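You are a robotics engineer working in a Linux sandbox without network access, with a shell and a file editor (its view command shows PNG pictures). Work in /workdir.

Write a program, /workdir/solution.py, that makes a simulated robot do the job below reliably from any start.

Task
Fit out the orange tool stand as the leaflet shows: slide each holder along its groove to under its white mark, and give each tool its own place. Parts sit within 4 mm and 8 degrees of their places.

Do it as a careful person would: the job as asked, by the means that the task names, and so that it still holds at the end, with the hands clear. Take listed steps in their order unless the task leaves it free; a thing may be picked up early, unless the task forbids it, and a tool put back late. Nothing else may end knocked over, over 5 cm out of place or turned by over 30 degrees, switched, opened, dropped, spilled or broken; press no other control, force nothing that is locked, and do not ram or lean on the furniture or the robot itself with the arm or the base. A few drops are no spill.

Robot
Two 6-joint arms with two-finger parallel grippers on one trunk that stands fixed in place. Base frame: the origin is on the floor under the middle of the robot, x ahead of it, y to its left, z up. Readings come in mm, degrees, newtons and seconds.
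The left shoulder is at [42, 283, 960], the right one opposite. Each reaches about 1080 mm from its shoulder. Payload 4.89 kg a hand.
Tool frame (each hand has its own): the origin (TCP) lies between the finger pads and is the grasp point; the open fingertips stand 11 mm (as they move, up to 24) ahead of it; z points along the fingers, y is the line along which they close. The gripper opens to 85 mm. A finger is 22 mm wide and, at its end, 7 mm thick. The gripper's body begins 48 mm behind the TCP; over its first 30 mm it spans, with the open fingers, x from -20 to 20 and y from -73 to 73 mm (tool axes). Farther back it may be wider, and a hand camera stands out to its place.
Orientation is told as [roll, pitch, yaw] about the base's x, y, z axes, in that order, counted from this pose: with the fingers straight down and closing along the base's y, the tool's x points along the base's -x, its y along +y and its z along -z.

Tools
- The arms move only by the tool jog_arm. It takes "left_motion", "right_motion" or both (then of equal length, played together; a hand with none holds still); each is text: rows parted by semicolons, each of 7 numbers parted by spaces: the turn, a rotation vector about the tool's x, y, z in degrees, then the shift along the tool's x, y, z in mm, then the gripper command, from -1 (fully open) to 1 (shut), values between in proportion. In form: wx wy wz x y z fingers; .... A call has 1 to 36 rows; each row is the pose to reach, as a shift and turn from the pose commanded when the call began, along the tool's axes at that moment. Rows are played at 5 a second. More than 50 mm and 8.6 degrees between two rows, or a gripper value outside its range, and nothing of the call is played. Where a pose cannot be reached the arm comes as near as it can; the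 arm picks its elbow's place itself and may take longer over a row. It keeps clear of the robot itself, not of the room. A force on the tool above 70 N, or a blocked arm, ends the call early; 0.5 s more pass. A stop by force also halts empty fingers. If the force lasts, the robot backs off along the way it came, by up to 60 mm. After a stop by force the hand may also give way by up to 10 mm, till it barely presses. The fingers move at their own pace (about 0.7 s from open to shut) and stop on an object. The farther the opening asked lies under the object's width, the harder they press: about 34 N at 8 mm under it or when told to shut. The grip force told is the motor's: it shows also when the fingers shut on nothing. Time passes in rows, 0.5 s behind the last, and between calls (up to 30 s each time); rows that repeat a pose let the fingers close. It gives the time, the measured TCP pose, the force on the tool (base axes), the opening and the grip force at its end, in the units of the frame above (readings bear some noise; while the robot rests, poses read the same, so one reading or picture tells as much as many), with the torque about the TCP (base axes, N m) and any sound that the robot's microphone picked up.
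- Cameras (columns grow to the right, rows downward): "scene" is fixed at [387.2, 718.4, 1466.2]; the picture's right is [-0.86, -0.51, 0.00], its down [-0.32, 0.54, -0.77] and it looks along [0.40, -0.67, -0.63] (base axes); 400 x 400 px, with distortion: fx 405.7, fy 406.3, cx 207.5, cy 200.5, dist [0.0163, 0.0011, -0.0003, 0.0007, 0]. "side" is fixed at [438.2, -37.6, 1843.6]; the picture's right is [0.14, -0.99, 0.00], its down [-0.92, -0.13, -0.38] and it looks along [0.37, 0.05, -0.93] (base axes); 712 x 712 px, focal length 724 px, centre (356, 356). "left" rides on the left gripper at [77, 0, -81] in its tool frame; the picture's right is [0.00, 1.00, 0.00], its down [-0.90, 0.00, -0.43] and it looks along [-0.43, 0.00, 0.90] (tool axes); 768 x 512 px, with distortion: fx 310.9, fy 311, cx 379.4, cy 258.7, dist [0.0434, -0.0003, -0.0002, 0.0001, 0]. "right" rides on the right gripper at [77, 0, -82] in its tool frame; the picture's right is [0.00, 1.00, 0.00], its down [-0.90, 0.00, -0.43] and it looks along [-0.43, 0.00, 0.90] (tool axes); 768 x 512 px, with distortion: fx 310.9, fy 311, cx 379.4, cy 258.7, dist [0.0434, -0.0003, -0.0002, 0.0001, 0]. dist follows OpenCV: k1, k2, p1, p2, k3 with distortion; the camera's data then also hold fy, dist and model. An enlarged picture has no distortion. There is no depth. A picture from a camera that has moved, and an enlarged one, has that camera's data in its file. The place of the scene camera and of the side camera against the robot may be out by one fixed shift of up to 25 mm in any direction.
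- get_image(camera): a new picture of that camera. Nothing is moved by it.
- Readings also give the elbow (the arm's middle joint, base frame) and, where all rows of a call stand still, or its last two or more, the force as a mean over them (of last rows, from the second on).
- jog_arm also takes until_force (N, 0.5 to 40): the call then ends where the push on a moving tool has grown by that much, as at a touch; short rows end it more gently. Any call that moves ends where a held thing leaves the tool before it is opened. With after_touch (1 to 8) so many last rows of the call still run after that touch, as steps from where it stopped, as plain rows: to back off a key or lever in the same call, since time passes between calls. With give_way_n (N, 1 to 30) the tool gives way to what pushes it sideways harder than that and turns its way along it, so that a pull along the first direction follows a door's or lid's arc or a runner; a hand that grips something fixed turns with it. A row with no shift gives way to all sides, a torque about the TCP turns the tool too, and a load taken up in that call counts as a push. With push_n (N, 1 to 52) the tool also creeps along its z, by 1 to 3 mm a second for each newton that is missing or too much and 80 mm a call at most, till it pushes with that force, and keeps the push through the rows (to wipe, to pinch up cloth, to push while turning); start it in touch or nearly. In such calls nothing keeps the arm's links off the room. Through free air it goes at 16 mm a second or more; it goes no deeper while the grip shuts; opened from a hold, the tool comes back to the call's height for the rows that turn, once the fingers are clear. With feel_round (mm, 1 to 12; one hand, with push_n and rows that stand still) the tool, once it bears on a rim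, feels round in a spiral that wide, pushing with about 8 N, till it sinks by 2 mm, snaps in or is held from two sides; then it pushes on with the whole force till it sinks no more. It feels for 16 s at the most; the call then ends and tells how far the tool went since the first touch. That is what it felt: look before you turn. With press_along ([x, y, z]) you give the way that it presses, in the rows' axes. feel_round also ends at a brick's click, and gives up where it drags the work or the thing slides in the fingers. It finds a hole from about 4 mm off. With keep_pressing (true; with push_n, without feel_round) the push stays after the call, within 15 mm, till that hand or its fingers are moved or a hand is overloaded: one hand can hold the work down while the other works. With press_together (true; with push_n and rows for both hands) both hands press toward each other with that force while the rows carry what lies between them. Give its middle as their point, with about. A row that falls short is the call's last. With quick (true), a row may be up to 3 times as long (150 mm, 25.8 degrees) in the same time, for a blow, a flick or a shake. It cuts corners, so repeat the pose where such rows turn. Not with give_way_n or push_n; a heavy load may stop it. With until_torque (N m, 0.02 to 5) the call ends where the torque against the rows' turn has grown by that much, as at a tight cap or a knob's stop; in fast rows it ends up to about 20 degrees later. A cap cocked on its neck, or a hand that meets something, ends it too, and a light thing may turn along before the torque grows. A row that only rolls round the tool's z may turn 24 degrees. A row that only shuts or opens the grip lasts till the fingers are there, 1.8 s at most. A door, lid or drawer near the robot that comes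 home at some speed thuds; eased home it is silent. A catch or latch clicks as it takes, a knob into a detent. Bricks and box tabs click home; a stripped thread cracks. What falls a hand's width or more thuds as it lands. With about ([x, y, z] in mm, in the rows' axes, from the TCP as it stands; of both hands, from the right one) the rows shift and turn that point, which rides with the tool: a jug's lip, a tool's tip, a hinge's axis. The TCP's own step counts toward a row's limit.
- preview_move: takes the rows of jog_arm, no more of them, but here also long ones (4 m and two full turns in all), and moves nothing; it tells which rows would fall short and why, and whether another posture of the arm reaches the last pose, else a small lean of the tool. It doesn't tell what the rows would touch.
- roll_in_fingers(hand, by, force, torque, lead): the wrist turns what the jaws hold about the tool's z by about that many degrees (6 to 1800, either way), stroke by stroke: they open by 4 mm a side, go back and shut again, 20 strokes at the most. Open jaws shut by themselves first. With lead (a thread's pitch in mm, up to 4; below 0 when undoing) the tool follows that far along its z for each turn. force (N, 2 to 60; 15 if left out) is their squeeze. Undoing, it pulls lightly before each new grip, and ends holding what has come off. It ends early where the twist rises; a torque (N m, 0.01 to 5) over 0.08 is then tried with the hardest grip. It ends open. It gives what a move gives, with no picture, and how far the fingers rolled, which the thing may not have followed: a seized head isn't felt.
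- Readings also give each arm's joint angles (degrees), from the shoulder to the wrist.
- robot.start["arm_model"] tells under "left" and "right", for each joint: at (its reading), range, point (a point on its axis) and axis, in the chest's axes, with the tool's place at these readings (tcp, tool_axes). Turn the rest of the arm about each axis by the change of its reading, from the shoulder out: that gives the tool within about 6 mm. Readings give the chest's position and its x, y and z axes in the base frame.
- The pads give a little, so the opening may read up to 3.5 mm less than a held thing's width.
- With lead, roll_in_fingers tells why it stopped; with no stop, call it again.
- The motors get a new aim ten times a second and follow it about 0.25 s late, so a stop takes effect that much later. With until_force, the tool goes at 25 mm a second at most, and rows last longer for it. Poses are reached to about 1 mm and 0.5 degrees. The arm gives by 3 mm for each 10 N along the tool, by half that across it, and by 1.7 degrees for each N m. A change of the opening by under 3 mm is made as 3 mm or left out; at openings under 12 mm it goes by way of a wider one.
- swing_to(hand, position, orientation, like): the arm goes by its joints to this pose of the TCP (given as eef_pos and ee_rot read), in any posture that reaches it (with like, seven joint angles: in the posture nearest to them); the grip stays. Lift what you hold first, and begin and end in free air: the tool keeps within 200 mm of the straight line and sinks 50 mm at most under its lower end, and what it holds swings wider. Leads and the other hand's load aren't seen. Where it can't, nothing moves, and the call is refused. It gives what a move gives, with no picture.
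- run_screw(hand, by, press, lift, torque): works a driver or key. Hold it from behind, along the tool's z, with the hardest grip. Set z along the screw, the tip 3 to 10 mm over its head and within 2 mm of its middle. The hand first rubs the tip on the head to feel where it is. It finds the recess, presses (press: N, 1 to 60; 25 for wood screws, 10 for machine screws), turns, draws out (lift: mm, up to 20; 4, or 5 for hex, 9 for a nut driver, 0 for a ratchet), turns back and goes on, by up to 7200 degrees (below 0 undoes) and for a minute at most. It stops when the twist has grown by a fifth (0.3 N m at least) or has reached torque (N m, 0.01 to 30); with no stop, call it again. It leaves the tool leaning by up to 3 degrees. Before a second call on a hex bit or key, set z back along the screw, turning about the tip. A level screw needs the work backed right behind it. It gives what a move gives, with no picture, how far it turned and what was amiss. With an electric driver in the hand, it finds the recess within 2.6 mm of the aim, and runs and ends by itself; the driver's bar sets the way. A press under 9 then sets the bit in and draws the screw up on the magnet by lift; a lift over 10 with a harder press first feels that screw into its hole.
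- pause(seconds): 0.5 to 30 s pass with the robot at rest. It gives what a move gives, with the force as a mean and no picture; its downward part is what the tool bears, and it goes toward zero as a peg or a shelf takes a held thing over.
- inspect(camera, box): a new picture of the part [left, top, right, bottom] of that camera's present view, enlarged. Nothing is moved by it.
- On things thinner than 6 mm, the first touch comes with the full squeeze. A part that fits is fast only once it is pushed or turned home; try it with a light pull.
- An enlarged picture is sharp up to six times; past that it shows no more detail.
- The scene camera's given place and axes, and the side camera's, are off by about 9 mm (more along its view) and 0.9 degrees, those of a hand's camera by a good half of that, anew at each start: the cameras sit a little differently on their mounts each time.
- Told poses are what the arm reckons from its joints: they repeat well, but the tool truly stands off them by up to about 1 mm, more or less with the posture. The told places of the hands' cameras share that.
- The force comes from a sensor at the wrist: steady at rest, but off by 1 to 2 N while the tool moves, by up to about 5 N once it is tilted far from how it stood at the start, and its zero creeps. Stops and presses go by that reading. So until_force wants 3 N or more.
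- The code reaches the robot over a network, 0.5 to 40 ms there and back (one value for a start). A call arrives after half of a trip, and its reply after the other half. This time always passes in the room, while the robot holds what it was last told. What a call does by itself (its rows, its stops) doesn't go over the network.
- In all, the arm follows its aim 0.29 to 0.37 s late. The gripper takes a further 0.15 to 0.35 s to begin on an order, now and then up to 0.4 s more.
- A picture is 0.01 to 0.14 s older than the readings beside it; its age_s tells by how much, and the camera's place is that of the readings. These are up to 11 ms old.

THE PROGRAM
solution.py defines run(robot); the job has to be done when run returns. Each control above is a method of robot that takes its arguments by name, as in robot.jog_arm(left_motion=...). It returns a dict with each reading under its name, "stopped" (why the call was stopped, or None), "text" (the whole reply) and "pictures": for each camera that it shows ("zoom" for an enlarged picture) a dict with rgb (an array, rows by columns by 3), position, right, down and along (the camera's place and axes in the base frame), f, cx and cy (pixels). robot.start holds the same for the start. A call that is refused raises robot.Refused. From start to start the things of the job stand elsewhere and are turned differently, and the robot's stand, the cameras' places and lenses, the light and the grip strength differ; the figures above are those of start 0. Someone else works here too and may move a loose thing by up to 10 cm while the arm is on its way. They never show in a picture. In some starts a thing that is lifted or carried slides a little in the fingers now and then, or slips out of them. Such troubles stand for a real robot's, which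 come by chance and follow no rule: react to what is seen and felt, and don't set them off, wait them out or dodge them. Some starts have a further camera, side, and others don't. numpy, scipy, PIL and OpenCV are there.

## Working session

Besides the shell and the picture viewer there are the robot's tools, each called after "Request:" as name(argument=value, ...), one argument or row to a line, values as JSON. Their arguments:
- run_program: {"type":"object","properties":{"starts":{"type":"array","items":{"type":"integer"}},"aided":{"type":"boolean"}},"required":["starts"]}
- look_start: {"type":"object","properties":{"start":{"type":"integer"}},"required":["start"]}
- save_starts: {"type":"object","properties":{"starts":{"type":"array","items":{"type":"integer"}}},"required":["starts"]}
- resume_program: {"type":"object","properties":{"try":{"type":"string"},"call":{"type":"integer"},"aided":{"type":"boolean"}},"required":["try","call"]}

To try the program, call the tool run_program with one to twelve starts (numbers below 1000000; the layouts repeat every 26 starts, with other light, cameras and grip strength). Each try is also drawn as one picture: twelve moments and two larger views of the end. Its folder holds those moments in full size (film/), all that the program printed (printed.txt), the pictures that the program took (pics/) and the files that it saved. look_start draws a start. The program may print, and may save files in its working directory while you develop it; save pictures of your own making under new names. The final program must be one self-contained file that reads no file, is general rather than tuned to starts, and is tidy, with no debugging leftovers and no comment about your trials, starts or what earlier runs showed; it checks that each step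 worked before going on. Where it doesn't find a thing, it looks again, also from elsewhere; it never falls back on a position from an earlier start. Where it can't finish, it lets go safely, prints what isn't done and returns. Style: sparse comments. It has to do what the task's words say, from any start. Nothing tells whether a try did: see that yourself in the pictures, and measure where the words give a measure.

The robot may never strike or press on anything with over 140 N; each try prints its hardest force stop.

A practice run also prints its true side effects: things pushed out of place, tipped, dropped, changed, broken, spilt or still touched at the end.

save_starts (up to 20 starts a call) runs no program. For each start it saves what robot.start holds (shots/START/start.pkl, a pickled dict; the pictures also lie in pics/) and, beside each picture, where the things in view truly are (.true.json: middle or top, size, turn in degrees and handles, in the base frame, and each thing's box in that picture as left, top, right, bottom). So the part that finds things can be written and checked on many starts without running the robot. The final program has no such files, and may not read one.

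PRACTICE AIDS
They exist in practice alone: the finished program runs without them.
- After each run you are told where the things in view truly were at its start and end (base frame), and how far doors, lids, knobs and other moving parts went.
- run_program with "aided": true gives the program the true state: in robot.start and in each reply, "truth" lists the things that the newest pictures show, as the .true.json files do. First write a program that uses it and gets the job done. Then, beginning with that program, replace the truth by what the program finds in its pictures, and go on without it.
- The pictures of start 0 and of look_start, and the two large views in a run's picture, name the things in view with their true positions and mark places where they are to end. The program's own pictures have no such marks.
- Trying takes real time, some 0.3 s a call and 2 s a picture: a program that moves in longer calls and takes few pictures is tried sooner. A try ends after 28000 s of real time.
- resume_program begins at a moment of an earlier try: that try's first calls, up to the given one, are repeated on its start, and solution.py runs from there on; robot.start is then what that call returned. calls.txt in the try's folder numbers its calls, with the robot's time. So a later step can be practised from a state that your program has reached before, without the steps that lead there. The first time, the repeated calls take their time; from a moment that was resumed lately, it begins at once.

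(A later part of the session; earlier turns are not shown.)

```bash
cd /workdir && cat src/f_search.py src/b_stand.py && cat dev_log.py dev_x.py su.py t51.py mall.sh lg.sh ov.sh; ls
```

```text
# ---------------------------------------------------------------- finding the parts

LIKELY = 0.29


class Find(NamedTuple):
    """A pose, the share of its edges that the pictures confirm, and that share lessened by how much its colour is off."""
    score: float = 0
    agreement: float = 0
    T: np.ndarray = None

    @property
    def sure(self):
        return self.score > LIKELY and self.agreement > 0.55


def likeliest(finds):
    return max(finds, key=lambda find: find.score, default=Find())


def worth(rays, distance):
    """How much a camera at the end of each ray tells: the most from near and from above."""
    length = norm(rays)
    return np.minimum(distance / length, 1) ** 1.5 * np.clip(rays[..., 2] / length / 0.8, 0, 1) ** 2


def bell(values, mean, spread):
    return np.exp(-0.5 * np.sum(((values - mean) / spread) ** 2, axis=-1)) / np.prod(spread)


def outline_match(view, grain, points, along):
    """How well the grain of a picture follows edges, given by points and directions in the camera's frame."""
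    flat = points[..., :2] / points[..., 2:]
    u, v = np.moveaxis(along[..., :2] - flat * along[..., 2:], -1, 0)
    seen = sample(grain, flat * view.f + view.centre)
    return np.mean((seen[..., 0] * (v * v - u * u) - seen[..., 1] * 2 * u * v) / (u * u + v * v + 1e-6), axis=-1)


class Search:
    """Looks for parts that rest at the cells, which are points on the bench."""

    def __init__(self, views, cells, bench, screens, rng):
        self.cells, self.rng, self.views, self.tints, self.grains, weights = cells, rng, [], [], [], []
        for view in views:
            weight = view.shows(cells + 25 * EZ, screens) * worth(view.T[:3, 3] - cells, 200)
            bare = bench[view.shows(bench, screens)]
            if len(bare) < 8 or not weight.any():
                continue
            r, g, b = cv2.split(np.log(cv2.GaussianBlur(view.rgb.astype(np.float32), (0, 0), 1) + 8))
            tint = cv2.merge([g, r - g, g - b])
            dx, dy = (cv2.Sobel(view.tone, -1, *order) for order in ((1, 0), (0, 1)))
            xx, yy, xy = (np.sum(a * b, axis=2) for a, b in ((dx, dx), (dy, dy), (dx, dy)))
            grain = cv2.merge([xx - yy, 2 * xy]) / (xx + yy + 9 * np.median(xx + yy) + 30)[..., None]
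            self.views.append(view)
            self.tints.append(tint - np.median(sample(tint, view.project(bare)), axis=0))
            self.grains.append(cv2.GaussianBlur(grain, (0, 0), 1.6))
            weights.append(weight)
        weights = np.reshape(weights, (-1, len(cells)))
        weights *= weights > 0.3 * weights.max(axis=0, initial=0)
        self.weights = weights / (weights.sum(axis=0) + 0.02)

    def cell(self, model, T):
        return np.argmin(norm(self.cells - apply(T, model.core).mean(axis=0)))

    def colour(self, model, cells, points, T):
        """How well the pictures show the paint of the model, tilted like T, at points with a row for each of the cells."""
        score, paints = np.zeros(points.shape[:-2]), model.paint[:1] if T[2, 2] > 0.8 else model.paint[-2:]
        for view, tint, weight in zip(self.views, self.tints, self.weights[:, cells]):
            seen = sample(tint, view.project(points[weight > 0]))
            mine = sum(bell(seen, *paint) for paint in paints)
            share = (mine / (mine + bell(seen, (-0.1, 0.005, 0), (0.3, 0.035, 0.045)) + 10)).mean(axis=-1)
            score[weight > 0] += weight[weight > 0, None] * share
        return score

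    def edges(self, model, cells, poses):
        """How well the pictures show the model's outline, for each of the cells and each of the poses there."""
        score = np.zeros((len(cells), len(poses)))
        points, along = model.outlines
        for view, grain, weight in zip(self.views, self.grains, self.weights[:, cells]):
            back, mine = inv(view.T), np.flatnonzero(weight)
            rays = unit(view.T[:3, 3] - self.cells[cells[mine]])
            places = apply(back, self.cells[cells[mine]]).astype(np.float32)
            for k, T in enumerate(poses if len(mine) else ()):
                side = np.argmax(rays @ T[:3, :3] @ DIRECTIONS.T, axis=1)
                R = (back[:3, :3] @ T[:3, :3]).T.astype(np.float32)
                local = (points @ R + (back[:3, :3] @ T[:3, 3]).astype(np.float32))[side] + places[:, None]
                score[mine, k] += weight[mine] * outline_match(view, grain, local, (along @ R)[side])
        return score

    def guesses(self, model, rest, count):
        """The likeliest poses for one way of resting, apart from each other."""
        def turned(n):
            same = model.round and abs(rest[2, 2]) > 0.99
            return np.array([turn(EZ, 360 * k / n) @ rest for k in range(1 if same else n)])

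        def colour(cells, poses):
            return self.colour(model, cells, self.cells[cells, None, None] + apply(poses, model.core), rest)

        cells = np.arange(len(self.cells))
        cells = np.argsort(-colour(cells, turned(6)).max(axis=1))[:max(len(cells) // 12, 400)]
        poses = turned(int(np.clip(model.shape.radius, 36, 60)))
        score = self.edges(model, cells, poses) * (0.15 + colour(cells, poses))
        found = []
        for _ in range(count):
            i, k = np.unravel_index(np.argmax(score), score.shape)
            if score[i, k] > 0:
                found.append((score[i, k], shift(self.cells[cells[i]]) @ poses[k]))
            near = norm(self.cells[cells] - self.cells[cells[i]]) < 15
            score[np.ix_(near, model.round | (poses[:, 0, :3] @ poses[k, 0, :3] > 0.85))] = 0
        return found

    def tumble(self, model, T):
        """Lets a guess tilt and rise, as on top of something else, to where its outline shows best."""
        cell, (points, along), middle = self.cell(model, T), model.outlines, shift(model.shape.middle)
        best, count = T[None], 1200
        for size in 1, 0.8, 0.6, 0.45, 0.3, 0.2, 0.12, 0.07:
            moves = twists(size * self.rng.normal(size=(count, 6)) * np.repeat([600 / model.shape.radius, 6], 3))
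            trials = np.vstack([best, best[self.rng.integers(len(best), size=count)] @ middle @ moves @ inv(middle)])
            lowest = trials[:, 2, 3] + (trials[:, 2, :3] @ model.shape.extent.T).min(axis=1)
            trials[:, 2, 3] += np.maximum(self.cells[cell, 2] - 2 - lowest, 0)
            score = 0
            for i in np.argsort(-self.weights[:, cell])[:4]:
                local = (inv(self.views[i].T) @ trials).astype(np.float32)
                side = np.argmax(inv(local @ middle)[:, :3, 3] @ DIRECTIONS.T, axis=1)
                edges = apply(local, points[side]), along[side] @ np.swapaxes(local[:, :3, :3], 1, 2)
                score += self.weights[i, cell] * outline_match(self.views[i], cv2.GaussianBlur(self.grains[i], (0, 0), 4 * size), *edges)
            score *= 0.15 + self.colour(model, [cell], apply(trials, model.core)[None], T)[0]
            best = trials[np.argsort(-score)[:int(5 + 40 * size)]]
        return best[0]

    def judge(self, model, T, others):
        """Fits the model near a pose."""
        cell = self.cell(model, T)
        views = [self.views[i] for i in np.argsort(-self.weights[:, cell])[:5] if self.weights[i, cell] > 0]
        tilt = 0 if model.steady(T) else 4
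        fit = Fit(views, model.shape, T, freedoms((tilt, tilt, 6), (5, 5, 2)), others)
        colour = self.colour(model, [cell], apply(fit.T, model.core)[None, None], T)[0, 0]
        return Find(fit.agreement * (0.2 + 0.8 * colour), fit.agreement, fit.T)

    def find(self, model, others, fallen=False, heaped=False):
        """The best match that is clear of the other bodies. It may have fallen over, or even lie on top of something."""
        def clear(rest, depth):
            return [guess for guess in self.guesses(model, rest, 12) if not overlaps(model, guess[1], others, depth)]

        def first(guesses, count):
            return [T for _, T in sorted(sum(guesses, []), key=lambda guess: -guess[0])[:count]]

        guesses = [clear(rest, 6) for rest in (model.rests if fallen else model.rests[:1])]
        poses = first(guesses, 10 if fallen else 5)
        if heaped:
            raised = first([clear(shift(0, 0, z) @ rest, 14) for rest in model.rests for z in (11, 22)], 10)
            poses += [self.tumble(model, T) for T in raised + [T for row in guesses for _, T in row[:2]]]
        finds = [self.judge(model, T, others) for T in poses]
        best = likeliest([find for find in finds if not overlaps(model, find.T, others, 6)])
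        if best.T is None:
            return best
        return likeliest([best] + [self.judge(model, shift(step) @ best.T, others) for step in ring(4.5, 0, 4)])


def overlaps(model, T, bodies, depth):
    return gaps(moved(T, model.balls)[None], [body for body in bodies if body.name not in ("disc stand", "feet")]).min() < -depth


# ---------------------------------------------------------------- the stand and the bench
# The stand's frame lies on the bench under the middle of the board's face: x into the board, y left, z up.

BOARD_END, BOARD_TOP = 230.0, 240.0
BOTTOM_GROOVE, MIDDLE_GROOVE, TOP_GROOVE = GROOVES = 48.7, 126.7, 204.7
MARKS = {"pocket": (-125.0, BOTTOM_GROOVE), "walnut rack": (35.0, MIDDLE_GROOVE), "beech rack": (160.0, TOP_GROOVE),
         "inner peg": (-75.0, TOP_GROOVE), "outer peg": (-178.0, TOP_GROOVE)}
MARK_CENTRES = np.array([(0, y, z + 20) for y, z in MARKS.values()])
BENCH_LOW, BENCH_HIGH = np.array([-282.0, -451.0]), np.array([205.0, 720.0])


def face_line(y, z):
    return np.array([(0, y[0], z[0]), (0, y[1], z[0]), (0, y[1], z[1]), (0, y[0], z[1])], float), -EX


def board_shape():
    levels = [4.5] + [z + d for z in GROOVES for d in (-2.0, 9.2)] + [BOARD_TOP]
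    slats = [face_line((-BOARD_END, BOARD_END), levels[i:i + 2]) for i in range(0, 8, 2)]
    marks = [face_line((y + 11.5, y - 11.5), (z - 6.8, z + 8.1)) for _, y, z in MARK_CENTRES]
    return Shape([], slats + marks, plain=[box((0, 18), (-BOARD_END, BOARD_END), (4, BOARD_TOP))], orange=True)


def plain(*solids):
    return Shape([], plain=solids)


def furniture():
    """What stands fixed around the board."""
    feet = [box((-121, 41), (y - 12, y + 12), (0, 5)) for y in (-195, 195)]
    posts = [box((18, 38), (y - 12, y + 12), (0, 232)) for y in (-195, 195)]
    leaflet = box((0, 60), (-252, 252), (-10, 305), shift(211, 0, 123) @ turn(EY, 27.8))
    holes = [(ring(7.7, 45) + (-46, 346 + y, 0), EZ) for y in (-58, 0, 58)]
    return {"bench": plain(box((-282, 411), (-451, 1400), (-60, 0))),
            "wall": plain(box((435, 600), (-1500, 1500), (0, 1500))),
            "board": board_shape(),
            "feet": Shape(feet),
            "posts": Shape(posts),
            "shelf": plain(box((208, 460), (-245, 245), (0, 110)), leaflet),
            "block": Shape([box((-66, -26), (261, 431), (0, 45))], holes),
            "disc stand": Shape([box((-115, -75), (-419, -315), (0, 26))]),
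            "clamp post": plain(box((-5, 45), (480, 530), (0, 142))),
            "bowl kit": plain(box((-240, -125), (483, 960), (0, 24)), box((-125, -85), (572, 960), (0, 24)),
                              lathe((66, 0), (66, 42), frame=shift(10, 635, 0)), box((-125, 65), (738, 960), (0, 50))),
            "bowl leaflet": plain(box((150, 420), (610, 1100), (0, 300)))}
import time as _time, pickle as _pickle, traceback as _tb
np.set_printoptions(precision=2, suppress=True, linewidth=200)
_LOG = open('log.txt', 'w', buffering=1)
_S = dict(t=0, calls=0, pics=0, shop=None)
def log(*a): print(f"[{_S['calls']} t{_S['t']:.0f} c{_time.process_time():.0f}]", *a, file=_LOG)
def six(T): return np.r_[np.degrees(rotvec(T)), T[:3, 3]]
class _Robot:
    def __init__(self, r): self.r, self.start, self.Refused = r, r.start, r.Refused
    def __getattr__(self, n):
        def call(**k):
            try: rep = getattr(self.r, n)(**k)
            except self.r.Refused as e:
                log('   REFUSED', n, str(e)[:300], k if n == 'swing_to' else ''); raise
            _S['calls'] += 1; _S['t'] = rep.get('t', _S['t'])
            if n == 'jog_arm' and (rep['stopped'] or 'until_force' in k):
                h = 'left' if 'left_motion' in k else 'right'
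                log('   jog', h[0], k.get('until_force'), 'F', np.array(rep[h + '_contact_force']), 'op', rep[h + '_opening'], str(rep['stopped'])[:70], np.array(rep[h + '_joint angles']) if 'blocked' in str(rep['stopped']) else '')
            for line in rep['text'].split('\n'):
                if 'leant' in line or 'struck' in line or 'microphone' in line or 'sound' in line: log('   TEXT', line)
            if n == 'swing_to': log('   swing', np.array(k['like']), np.array(rep[k['hand'] + '_joint angles']) - k['like'], rep['stopped'])
            if n == 'jog_arm' and rep.get('sound'): log('   sound', rep['sound'])
            return rep
        return call
def _wrap(cls, name, before=None, after=None):
    f = getattr(cls, name) if cls else globals()[name]
    def g(*a, **k):
        keep = before(*a, **k) if before else None
        try: r = f(*a, **k)
        except Trouble as e:
            log('  !', name, e); raise
        if after: after(keep, r, *a, **k)
        return r
    if cls: setattr(cls, name, g)
    else: globals()[name] = g
def _save(keep, v, arm, *a, **k):
    _S['pics'] += 1; w = _S['shop']
    _pickle.dump(dict(png=cv2.imencode('.png', v.rgb)[1], f=v.f, c=v.centre, balls=v.balls, hand=arm.hand, mount=v.mount.copy(), T=arm.T, q=arm.q, opening=arm.opening,
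        load=arm.load and arm.load.name, hold=arm.hold, board=w.board.T, parts={n: (p.T, p.placed) for n, p in w.parts.items()}), open(f"v{_S['pics']:03d}.pkl", 'wb'))
    log('   look', _S['pics'], arm.hand[0])
_wrap(Arm, 'look', None, _save)
_S['fits'] = []
_wrap(Fit, '__init__', None, lambda k, r, fit, *a, **kw: _S.__setitem__('fits', _S['fits'][-40:] + [fit]))
def _ag(n=1): return ' '.join(f'{f.agreement:.2f}/{f.seen:.0f}' for f in _S['fits'][-n:])
def _st(T): return six(inv(_S['shop'].board.T) @ T)
_wrap(Workshop, 'survey', None, lambda k, r, w: log('survey', six(w.board.T), six(w.left.mount), six(w.right.mount), '\n' + '\n'.join(f'     {n} {None if p.T is None else p.middle}' for n, p in w.parts.items())))
_wrap(Workshop, 'sight_load', lambda w, arm, v: (arm.hold, _S['fits'].clear()), lambda k, r, w, arm, v: log('  hold', six(arm.hold @ inv(k[0])), len(_S['fits']), f"{_S['fits'][0].agreement:.2f} best {max(f.agreement for f in _S['fits']):.2f}/{_S['fits'][0].seen:.0f}"))
_wrap(Workshop, 'sight_board', None, lambda k, r, w, v, near: log('  board', apply(r @ inv(w.board.T), near) - near, _ag()))
_wrap(Workshop, 'sight_holder', lambda *a: _S['fits'].clear(), lambda k, r, w, v, b, near: log('  holder', b.name, None if r is None else round((inv(w.board.T) @ b.T)[1, 3] - MARKS[b.name][0], 1), len(_S['fits']) - 1, f"{_S['fits'][1].agreement:.2f} best {max(f.agreement for f in _S['fits'][1:]):.2f}/{_S['fits'][1].seen:.0f}"))
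_wrap(Arm, 'feel', lambda arm, d: (arm.T, _S['t']), lambda k, r, arm, d: log('  feel', arm.T[:3, 3] - k[0][:3, 3], f"{_S['t'] - k[1]:.0f} s", arm.force))
_wrap(Hang, 'runs_true', None, lambda k, r, s, w, arm: log('  true', r, apply(inv(s.support.T) @ s.part.T, (0, 0, NECK)) - (0, s.mouth, s.groove), _st(s.part.T)[:3]))
_wrap(Fitter, 'let_go', lambda w, arm, *a: log('  let_go', arm.load.name, _st(arm.T @ arm.hold)[3:]))
_wrap(Workshop, 'confirm', lambda w, v, p: p.T, lambda k, r, w, v, p: log('  confirm', p.name, six(inv(k) @ p.T), f'{Fit([v], p.shape, p.T, freedoms(), w.bodies(p), (0.5,)).agreement:.2f}'))
_wrap(Workshop, 'seek', lambda w, p: log(' seek', p.name), lambda k, r, w, p: log(' found', p.name, p.middle, _st(p.T)))
_wrap(Search, 'find', None, lambda k, r, s, m, *a, **kw: log('   find', [n for n, p in _S['shop'].parts.items() if p.model is m][0], f'{r[0]:.2f}'))
_wrap(Fitter, 'take', lambda w, p: log(' take', p.part.name, p.arm.hand, f'cost {p.cost:.1f} w {p.width}', 'z', (p.part.T @ p.hand)[:3, 2], 'x', (p.part.T @ p.hand)[:3, 0]), lambda k, r, w, p: log('  held', p.arm.opening, p.arm.force))
_wrap(Fitter, 'set_down', lambda w, arm, *a: (arm.load, log(' set_down'))[0], lambda k, r, w, arm, *a: log('  put', k.name, k.middle, _st(k.T)))
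_wrap(Fitter, 'bring', lambda w, arm, s: log(' bring'), lambda k, r, w, arm, s: log('  at z', arm.T[:3, 2], 'x', arm.T[:3, 0]))
_wrap(Fitter, 'push', lambda w, p, pt, way, o: (p.T, log(' push', p.name, way))[0], lambda k, r, w, p, *a: log('  pushed', p.T[:3, 3] - k[:3, 3]))
_wrap(Fitter, 'check', None, lambda k, r, w, s: log(' check', s.part.name, s.error(), np.array(s.part.off(s.goal)), _ag()))
_wrap(Fitter, 'do', lambda w, s: log('DO', s.part.name))
_wrap(Fitter, '__init__', None, lambda k, r, w, robot: _S.__setitem__('shop', w))
_run = run
def run(robot):
    try: _run(_Robot(robot))
    except Exception:
        log(_tb.format_exc()); raise
    finally: log('end')
_wrap(None, 'handover', None, lambda k, r, w, g, p: log(' handover', g.hand, r[0], f'cost {r[1].cost:.1f}', r[1].hand[:3, 3], r[1].hand[:3, 2], r[1].start, r[2]))
_wrap(Fitter, 'grasp', None, lambda k, r, w, p: log('  grasped', p.arm.hand, p.arm.opening, p.arm.force))

_wrap(Arm, 'arrived', None, lambda k, r, arm, reply, T: None if r or reply['stopped'] or 'first touch' in reply['text'] or 'felt' in reply['text'] or apart(T, arm.T)[1] < 2 else log('   SHORT', np.array(apart(T, arm.T)), arm.q, reply['text'][:300].replace('\n', ' | ')))
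_wrap(Fitter, 'nudge', lambda w, p, *a: log(' nudge', p.name, _st(p.T)))
def _desc(w, s):
    L = inv(w.board.T) @ s.tools; tip = (lambda T: apply(T @ s.rake.hold, s.rake.part.shape.low[2] * EZ)) if s.rake else (lambda T: apply(T, fingertip(0) * EZ))
    return f"cost {s.cost:.1f} way {(s.way @ w.board.T[:3, :3]).round()} tip {tip(L[1]).round()}->{tip(L[4]).round()} z {L[1][:3, 2].round(2)} rake {s.rake and -(L[1] @ s.rake.hold)[:3, 2].round(2)} {[b.name for b in s.blockers]}"
_wrap(None, 'stroke', None, lambda k, r, w, arm, *a: log('  stroke', arm.hand, r and _desc(w, r)))
def run(robot):
    try:
        w = Fitter(_Robot(robot)); w.survey(); part = w.parts['silver centre']
        for k in range(7):
            try:
                for p in w.parts.values():
                    if p.T is None and (p is part or p.last_seen is not None): w.seek(p)
                pick = any_pick(w, part, w.step_of[part].tried)
                if pick is None: w.nudge(part); continue
                if pick.blockers: w.move_aside(pick.blockers[0], pick.swept); continue
                w.take(pick); w.set_down(pick.arm, w.free_spot(pick.arm)); log('RESULT ok'); break
            except Trouble as t:
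                log('RESULT failed', t); w.recover(t)
                if isinstance(t, Stuck) and k > 3: break
    except Exception:
        log(_tb.format_exc()); raise
    log('end')
exec(open('/workdir/mock.py').read().split("if __"+"name__")[0])
def setup(s):
    B,P=layout(s); r=Mock(s); w=Sim(r); w.robot=r; w.B,w.P,w.out=B,P,[]; w.survey(); return w
def restore(run,n):
    s=shot(run,n); r=Mock(int(run.split('start')[1])%26); w=Sim(r); w.robot=r; w.B,w.P,w.out=s['board'],{k:T for k,(T,_) in s['parts'].items()},[]; w.survey()
    for k,(_,p) in s['parts'].items(): w.parts[k].placed=p
    arm=w.left if s['hand']=='left' else w.right
    for a in w.arms:
        a.q=s['q'] if a is arm else a.rest; a.T=a.aim=r.T[a.hand]=tool_poses(a.hand,a.q)[0]; r.r[a.hand+'_joint angles']=np.insert(a.q,2,0)
    arm.opening=arm.asked=s['opening']
    if s['load']: arm.load,arm.hold=w.parts[s['load']],s['hold']; arm.asked-=11; r.width[arm.hand]=s['opening']+1.5
    return w,arm,s
exec(open('/workdir/su.py').read())
w,arm,s=restore('038_start24',27)
part=arm.load; count=6000; self=w; self.lanes.T=self.board.T
print(six(arm.hold), [six(r) for r in part.model.rests], part.shape.radius)
for rest in part.model.rests:
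    low, high = BENCH_LOW + part.shape.radius + 12, (120, 500)
    spots = np.c_[np.zeros((count, 2)), self.rng.uniform(-180, 180, count), self.rng.uniform(low, high, (count, 2)), np.zeros(count)]
    spots = self.board.T @ twists(spots) @ rest @ part.model.symmetries[self.rng.integers(len(part.model.symmetries), size=count)]
    spots = spots[~np.isnan(joints(arm.hand, spots @ inv(arm.hold))[:, 0])]; print(len(spots)); spots=spots[:1500]
    print('down', ((spots@inv(arm.hold))[:,2,2]<-0.3).sum())
    balls = moved(spots, part.model.balls[::1 + len(part.model.balls) // 40] + (0, 0, 0, 25))
    room = gaps(balls, self.bodies(part, self.fixed["bench"]) + [self.lanes]).min(axis=1) + 25
    print((room>10).sum())
    spots=spots[room>10]
    rating = Rating(self, arm, part, lifts(spots) @ inv(arm.hold), arm.opening, arm.opening + SPARE, CLEAR)
    print(np.sort(rating.cost)[:10], np.sort(rating.cost+20*rating.blocked.any(axis=1))[:10])
#!/bin/bash
cd /workdir; printf '%s\n' "$@" | OMP_NUM_THREADS=1 xargs -P 2 -I{} sh -c 'timeout 900 python3 mock.py {} > /tmp/mock_{}.txt 2>&1'; for s in "$@"; do (head -1 /tmp/mock_$s.txt; tail -n +2 /tmp/mock_$s.txt | tail -4) | cut -c1-${W:-700}; done
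#!/bin/bash
# lg.sh run from to [exclude]
awk -v a=$2 -v b=$3 '{n=substr($1,2)+0; if($1~/^\[/ && n>=a && n<=b) print}' runs/$1/log.txt | grep -v "${4:-zzzz}" | grep -v "   ! take\|   ! confirm\|jog . 6 F.*None" | sed 's/| t:.*//; s/stopped in row \([0-9]*\) ([a-z ]*): the force.*/stop \1/; s/stopped in row \([0-9]*\) ([a-z ]*)/stop \1/; s/ t[0-9]* c[0-9]*\]//; s/  */ /g; s/\[ /[/g' | cut -c1-140
#!/bin/bash
for r in "$@"; do echo "== $r"; grep "  ! do\|handover \|seek\|found\|TEXT\|  put\|REFUSED\|FAULT" runs/$r/log.txt | grep -v "! seek\|! handover" | sed 's/ t[0-9]* c[0-9]*\]//; s/\[ */[/g; s/  */ /g; s/\(\.[0-9]\)[0-9]/\1/g; s/\(handover [a-z]*\).*/\1/; s/\(put .*\]\) \[.*/\1/; s/! do the /!/; s/\(found [a-z ]*\)\[[^]]*\] \[[^ ]* [^ ]* [^ ]* /\1[/; s/\.[0-9]*//g; s/^\[//' | grep -v "left the fingers\|seek" | cut -c1-90 | tr '\n' ';'; echo; done
ba.py
build.py
dev.py
dev_fault.py
dev_ins.py
dev_log.py
dev_resume.py
dev_short.py
dev_survey.py
dev_x.py
ds.py
ed.py
lg.sh
lib.py
lk.sh
mall.sh
meas.py
mock.py
mont.py
ov.sh
pics
runs
shots
solution.py
src
src_bak_013
src_bak_015
src_bak_015ok
src_bak_019
src_bak_024
src_bak_025
src_bak_032
src_bak_036
src_bak_038
start0
su.py
t1.py
t10.py
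t11.py
t12.py
t13.py
t14.py
t15.py
t16.py
t17.py
t18.py
t19.py
t2.py
t20.py
t21.py
t22.py
t23.py
t24.py
t25.py
t26.py
t27.py
t28.py
t29.py
t3.py
t30.py
t31.py
t32.py
t33.py
t34.py
t35.py
t36.py
t37.py
t4.py
t40.py
t41.py
t42.py
t43.py
t44.py
t45.py
t46.py
t47.py
t48.py
t49.py
t5.py
t50.py
t51.py
t52.py
t53.py
t54.py
t55.py
t56.py
t6.py
t7.py
t8.py
t9.py
tr.py
v.py
```

```bash
cd /workdir && ls runs | tail -12; grep -n "take\|held\|hold\|set_down\|!\|RESULT\|nudge\|stroke\|found\|put" runs/039_start1/log.txt | cut -c1-220 | head -90; cat lib.py | head -60
```

```text
035_start11
036_start11
037_start10
037_start14
037_start2
037_start4
038_start15
038_start23
038_start24
038_start9
039_start1
039_start5
44:[40 t92 c37]  nudge silver centre [-0.    0.   -5.9  91.88 55.71  0.38]
45:[40 t92 c45]   stroke left None
46:[40 t92 c48]   stroke right None
47:[40 t92 c54]   stroke left None
48:[40 t92 c58]   stroke right None
49:[40 t92 c58]   ! nudge the silver centre is out of reach
50:[40 t92 c58] RESULT failed the silver centre is out of reach
51:[40 t92 c60]  nudge silver centre [-0.    0.   -5.9  91.88 55.71  0.38]
52:[40 t92 c66]   stroke left None
53:[40 t92 c69]   stroke right None
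54:[40 t92 c74]   stroke left None
55:[40 t92 c78]   stroke right None
56:[40 t92 c78]   ! nudge the silver centre is out of reach
57:[40 t92 c78] RESULT failed the silver centre is out of reach
58:[40 t92 c80]  nudge silver centre [-0.    0.   -5.9  91.88 55.71  0.38]
59:[40 t92 c87]   stroke left None
60:[40 t92 c88]   stroke right None
61:[40 t92 c93]   stroke left cost -0.8 way [ 3. 13. -0.] tip [84. 43. 70.]->[93. 77. 70.] z [ 0.54 -0.32 -0.78] rake [ 0.07 -0.23 -0.97] []
62:[40 t92 c96]   stroke right None
63:[40 t92 c96]  take blue tool left cost 3.4 w 24.6 z [ 0.87  0.   -0.5 ] x [0.5  0.   0.87]
69:[52 t147 c97]   held 24.8 [-3.6 -3.6  0.5]
71:[53 t147 c97]   hold [ 0.25  0.7  -0.52 -1.26  0.06  1.68] 2 0.78 best 0.78/135
72:[53 t147 c101]   stroke left cost -5.0 way [ 4. 33. -0.] tip [91. 41. 69.]->[101. 131.  69.] z [ 0.57 -0.3  -0.77] rake [ 0.1  -0.19 -0.98] []
74:[56 t161 c101]   hold [-0.02  0.3   0.29 -0.33 -0.08  0.22] 2 0.82 best 0.82/87
78:[61 t174 c101]   hold [-0.25  0.24 -0.5  -0.18 -0.09  0.08] 2 0.80 best 0.80/95
79:[61 t174 c102]  set_down
81:[64 t183 c102]   hold [ 0.25 -0.68  0.45  0.6   0.18 -0.34] 2 0.80 best 0.80/134
85:[68 t192 c102]   put blue tool [867.81 458.65 750.65] [  79.66  -49.77  -49.77 -116.01  456.69   10.65]
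140:[151 t449 c198]  found silver centre [1046.67  113.49  751.5 ] [-35.06 -94.92 -87.63  76.65  74.97  10.2 ]
141:[151 t449 c203]  nudge silver centre [-35.06 -94.92 -87.63  76.65  74.97  10.2 ]
142:[151 t449 c210]   stroke left None
143:[151 t449 c215]   stroke right None
144:[151 t449 c222]   stroke left cost -3.6 way [-32.  -6.   0.] tip [ 86. 123.  11.]->[ 49. 116.  11.] z [ 0.62 -0.63 -0.47] rake [-0.12 -0.85 -0.51] []
145:[151 t449 c222]  take blue tool left cost 2.0 w 24.6 z [ 0.64  0.31 -0.71] x [-0.64 -0.31 -0.71]
151:[161 t498 c222]   held 25.1 [-2.7 -1.4 -0.5]
153:[162 t498 c222]   hold [-0.15 -0.34 -1.26  1.54 -0.15 -2.27] 2 0.73 best 0.73/52
154:[162 t498 c229]   stroke left cost -3.9 way [-31.  -6.   0.] tip [ 84. 123.   9.]->[ 49. 116.   9.] z [ 0.58 -0.57 -0.59] rake [-0.12 -0.88 -0.46] []
156:[164 t512 c230]   hold [ 0.21  0.88  0.78  0.79  0.04 -1.63] 38 0.67 best 0.68/51
160:[169 t522 c230]   hold [ 0.29  0.04 -0.14  0.78  0.15 -1.1 ] 38 0.68 best 0.69/51
161:[169 t522 c231]  set_down
162:[169 t522 c231]   ! set_down there is no room to put the blue tool down
163:[169 t522 c231]   ! nudge there is no room to put the blue tool down
164:[169 t522 c231] RESULT failed there is no room to put the blue tool down
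166:[170 t522 c231]   hold [-0.04 -0.04  0.01 -0.44 -0.02  0.52] 2 0.68 best 0.69/51
167:[170 t522 c232]  set_down
168:[170 t522 c232]   ! set_down there is no room to put the blue tool down
170:[171 t522 c232]   hold [ 0.02 -0.13  0.01 -0.13 -0.01  0.31] 2 0.69 best 0.69/51
171:[171 t522 c232]  set_down
172:[171 t522 c232]   ! set_down there is no room to put the blue tool down
174:[172 t522 c233]   hold [-0.31  0.11  0.22 -0.68 -0.11  0.69] 38 0.68 best 0.69/51
175:[172 t522 c234]  set_down
176:[172 t522 c234]   ! set_down there is no room to put the blue tool down
178:[173 t522 c234]   hold [ 0.1  -0.02 -0.16  0.6   0.05 -0.7 ] 2 0.70 best 0.70/51
179:[173 t522 c235]  set_down
180:[173 t522 c235]   ! set_down there is no room to put the blue tool down
182:[175 t532 c235]   ! arrived the blue tool left the fingers
190:[185 t553 c239]  found blue tool [1054.05  208.77  750.65] [ 32.55 107.7  105.81  78.36 213.73  10.59]
191:[185 t553 c246]  nudge silver centre [-35.06 -94.92 -87.63  45.27  68.53  10.2 ]
192:[185 t553 c253]   stroke left None
193:[185 t553 c260]   stroke right None
194:[185 t553 c260]   ! nudge the silver centre is out of reach
195:[185 t553 c260] RESULT failed the silver centre is out of reach
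import glob,json,sys,time,os
for _f in sorted(glob.glob('/workdir/src/[a-k]_*.py')): exec(compile(open(_f).read(),_f,'exec'))
from mont import mont
MODELS=models(); SHAPES={k:m.shape for k,m in MODELS.items()}
np.set_printoptions(precision=2,suppress=True,linewidth=200)
def picture(f):
    j=json.load(open(f[:-4]+'.json')); j['rgb']=cv2.imread(f)[...,::-1]; return j
def overlay(view,shape,T,others=(),crop=True,size=500,flip=True):
    im=(255*(view.rgb[...,::-1]/255.)**0.7).astype(np.uint8).copy()
    i=shape.visible(apply(inv(T),view.T[:3,3])); P=apply(T,shape.points[i]); P=P[view.shows(P,others)]
    px=view.project(P)
    lo=np.maximum(px.min(0)-15,0).astype(int) if crop and len(px) else np.zeros(2,int); hi=np.minimum(px.max(0)+15,view.size).astype(int) if crop and len(px) else view.size
    s=size/max(hi-lo); im=cv2.resize(im[lo[1]:hi[1],lo[0]:hi[0]],None,fx=s,fy=s,interpolation=cv2.INTER_CUBIC)
    for p in (px-lo+0.5)*s-0.5: cv2.circle(im,(int(p[0]*16),int(p[1]*16)),14,(0,255,0),-1,cv2.LINE_AA,4)
    return im[::-1,::-1].copy() if flip else im
def six(T): return np.r_[np.degrees(rotvec(T)),T[:3,3]]
import pickle,tr
def survey(run):
    d=pickle.load(open(glob.glob(f'/workdir/runs/{run}/survey.pkl')[0],'rb')); M=d['mounts']; V=[]
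    for v in d['views']:
        T=v['told']; V.append(View(dict(rgb=cv2.imdecode(v['png'],1),f=v['f'],cx=v['c'][0],cy=v['c'][1],right=T[:3,0],down=T[:3,1],along=T[:3,2],position=T[:3,3]),T@inv(CAMERA),M[v['hand']],v['balls']))
    return V,M,d['board']
def truth(s):
    d={}
    for k in (s%26,s%26+26,s%26+52,s%26+78):
        for t in tr.truth(k):
            if not any(o['name']==t['name'] and np.abs(np.subtract(o['centre'],t['centre'])).max()<4 for o in d.values()): d[(t['name'],tuple(t['centre']))]=t
    if s%26==5: d['x']=dict(name='silver cone centre',centre=[963,269,780],yaw=-88)
    return list(d.values())
def true_stand(s):
    t=[t for t in truth(s) if 'disc' in t['name']][0]; c=t['centre']; return shift(c[0],c[1],740)@turn(EZ,t['yaw']+90)@shift(95,365,0)
STARTS=range(26)
NAMES={'beech tool rack':'beech rack','walnut centre rack':'walnut rack','slatwall peg':'peg','black slatwall pocket':'pocket','red bradawl':'red tool','green scriber':'green tool','blue file':'blue tool','silver cone centre':'silver centre','black cup centre':'black centre','gold ring centre':'gold centre','small sanding disc':'disc','yellow tape roll':'tape','small cork block':'cork block'}
def true_poses(s,dz=0):
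    out=[]
    for t in truth(s):
        n=NAMES.get(t['name'])
        if not n: continue
        R=turn(EZ,t['yaw']+90)
        if n=='peg': R=R@turn(EY,-5.4)
        if 'tool' in n: R=R@turn(EY,-90)@turn(EZ,90)
        if n=='cork block': R=R@turn(EZ,-90)@turn(EX,90)@turn(EZ,90)
        if n=='disc': R=R@turn(EY,-90)
        out.append((n,shift(np.array(t['centre'])+[0,0,dz])@R@shift(-SHAPES[n].middle)))
    return out
def support(view,shape,T,others=(),size=300,flip=True):
    im=(255*(view.rgb[...,::-1]/255.)**0.7).astype(np.uint8).copy()
    m=Match(view,shape,T,others,1.25)
    if len(m.index)<2: return np.zeros((size,size,3),np.uint8)
    c=m.pull(apply(T,m.points),0.5)[2]; px=m.pixels
    lo=np.maximum(px.min(0)-15,0).astype(int); hi=np.minimum(px.max(0)+15,view.size).astype(int)
    s=size/max(hi-lo); im=cv2.resize(im[lo[1]:hi[1],lo[0]:hi[0]],None,fx=s,fy=s,interpolation=cv2.INTER_CUBIC)
    for p,k in zip((px-lo+0.5)*s-0.5,c): cv2.circle(im,(int(p[0]*16),int(p[1]*16)),20,(0,int(255*min(1,1.5*k)),int(255*min(1,2-2*k))),-1,cv2.LINE_AA,4)
    if flip: im=im[::-1,::-1].copy()
    cv2.putText(im,f'{m.weight@c/m.weight.sum():.2f} {m.weight.sum():.0f}',(3,14),0,0.5,(255,255,0),1)
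    return im
def topview(bodies,B,balls=None,scale=0.62,label=''):
    W,H=int(1100*scale),int(560*scale); im=np.full((H,W,3),255,np.uint8)
    px=lambda P: np.int32(np.c_[(600-P[:,1])*scale,(260-P[:,0])*scale])
    for b in bodies:
```

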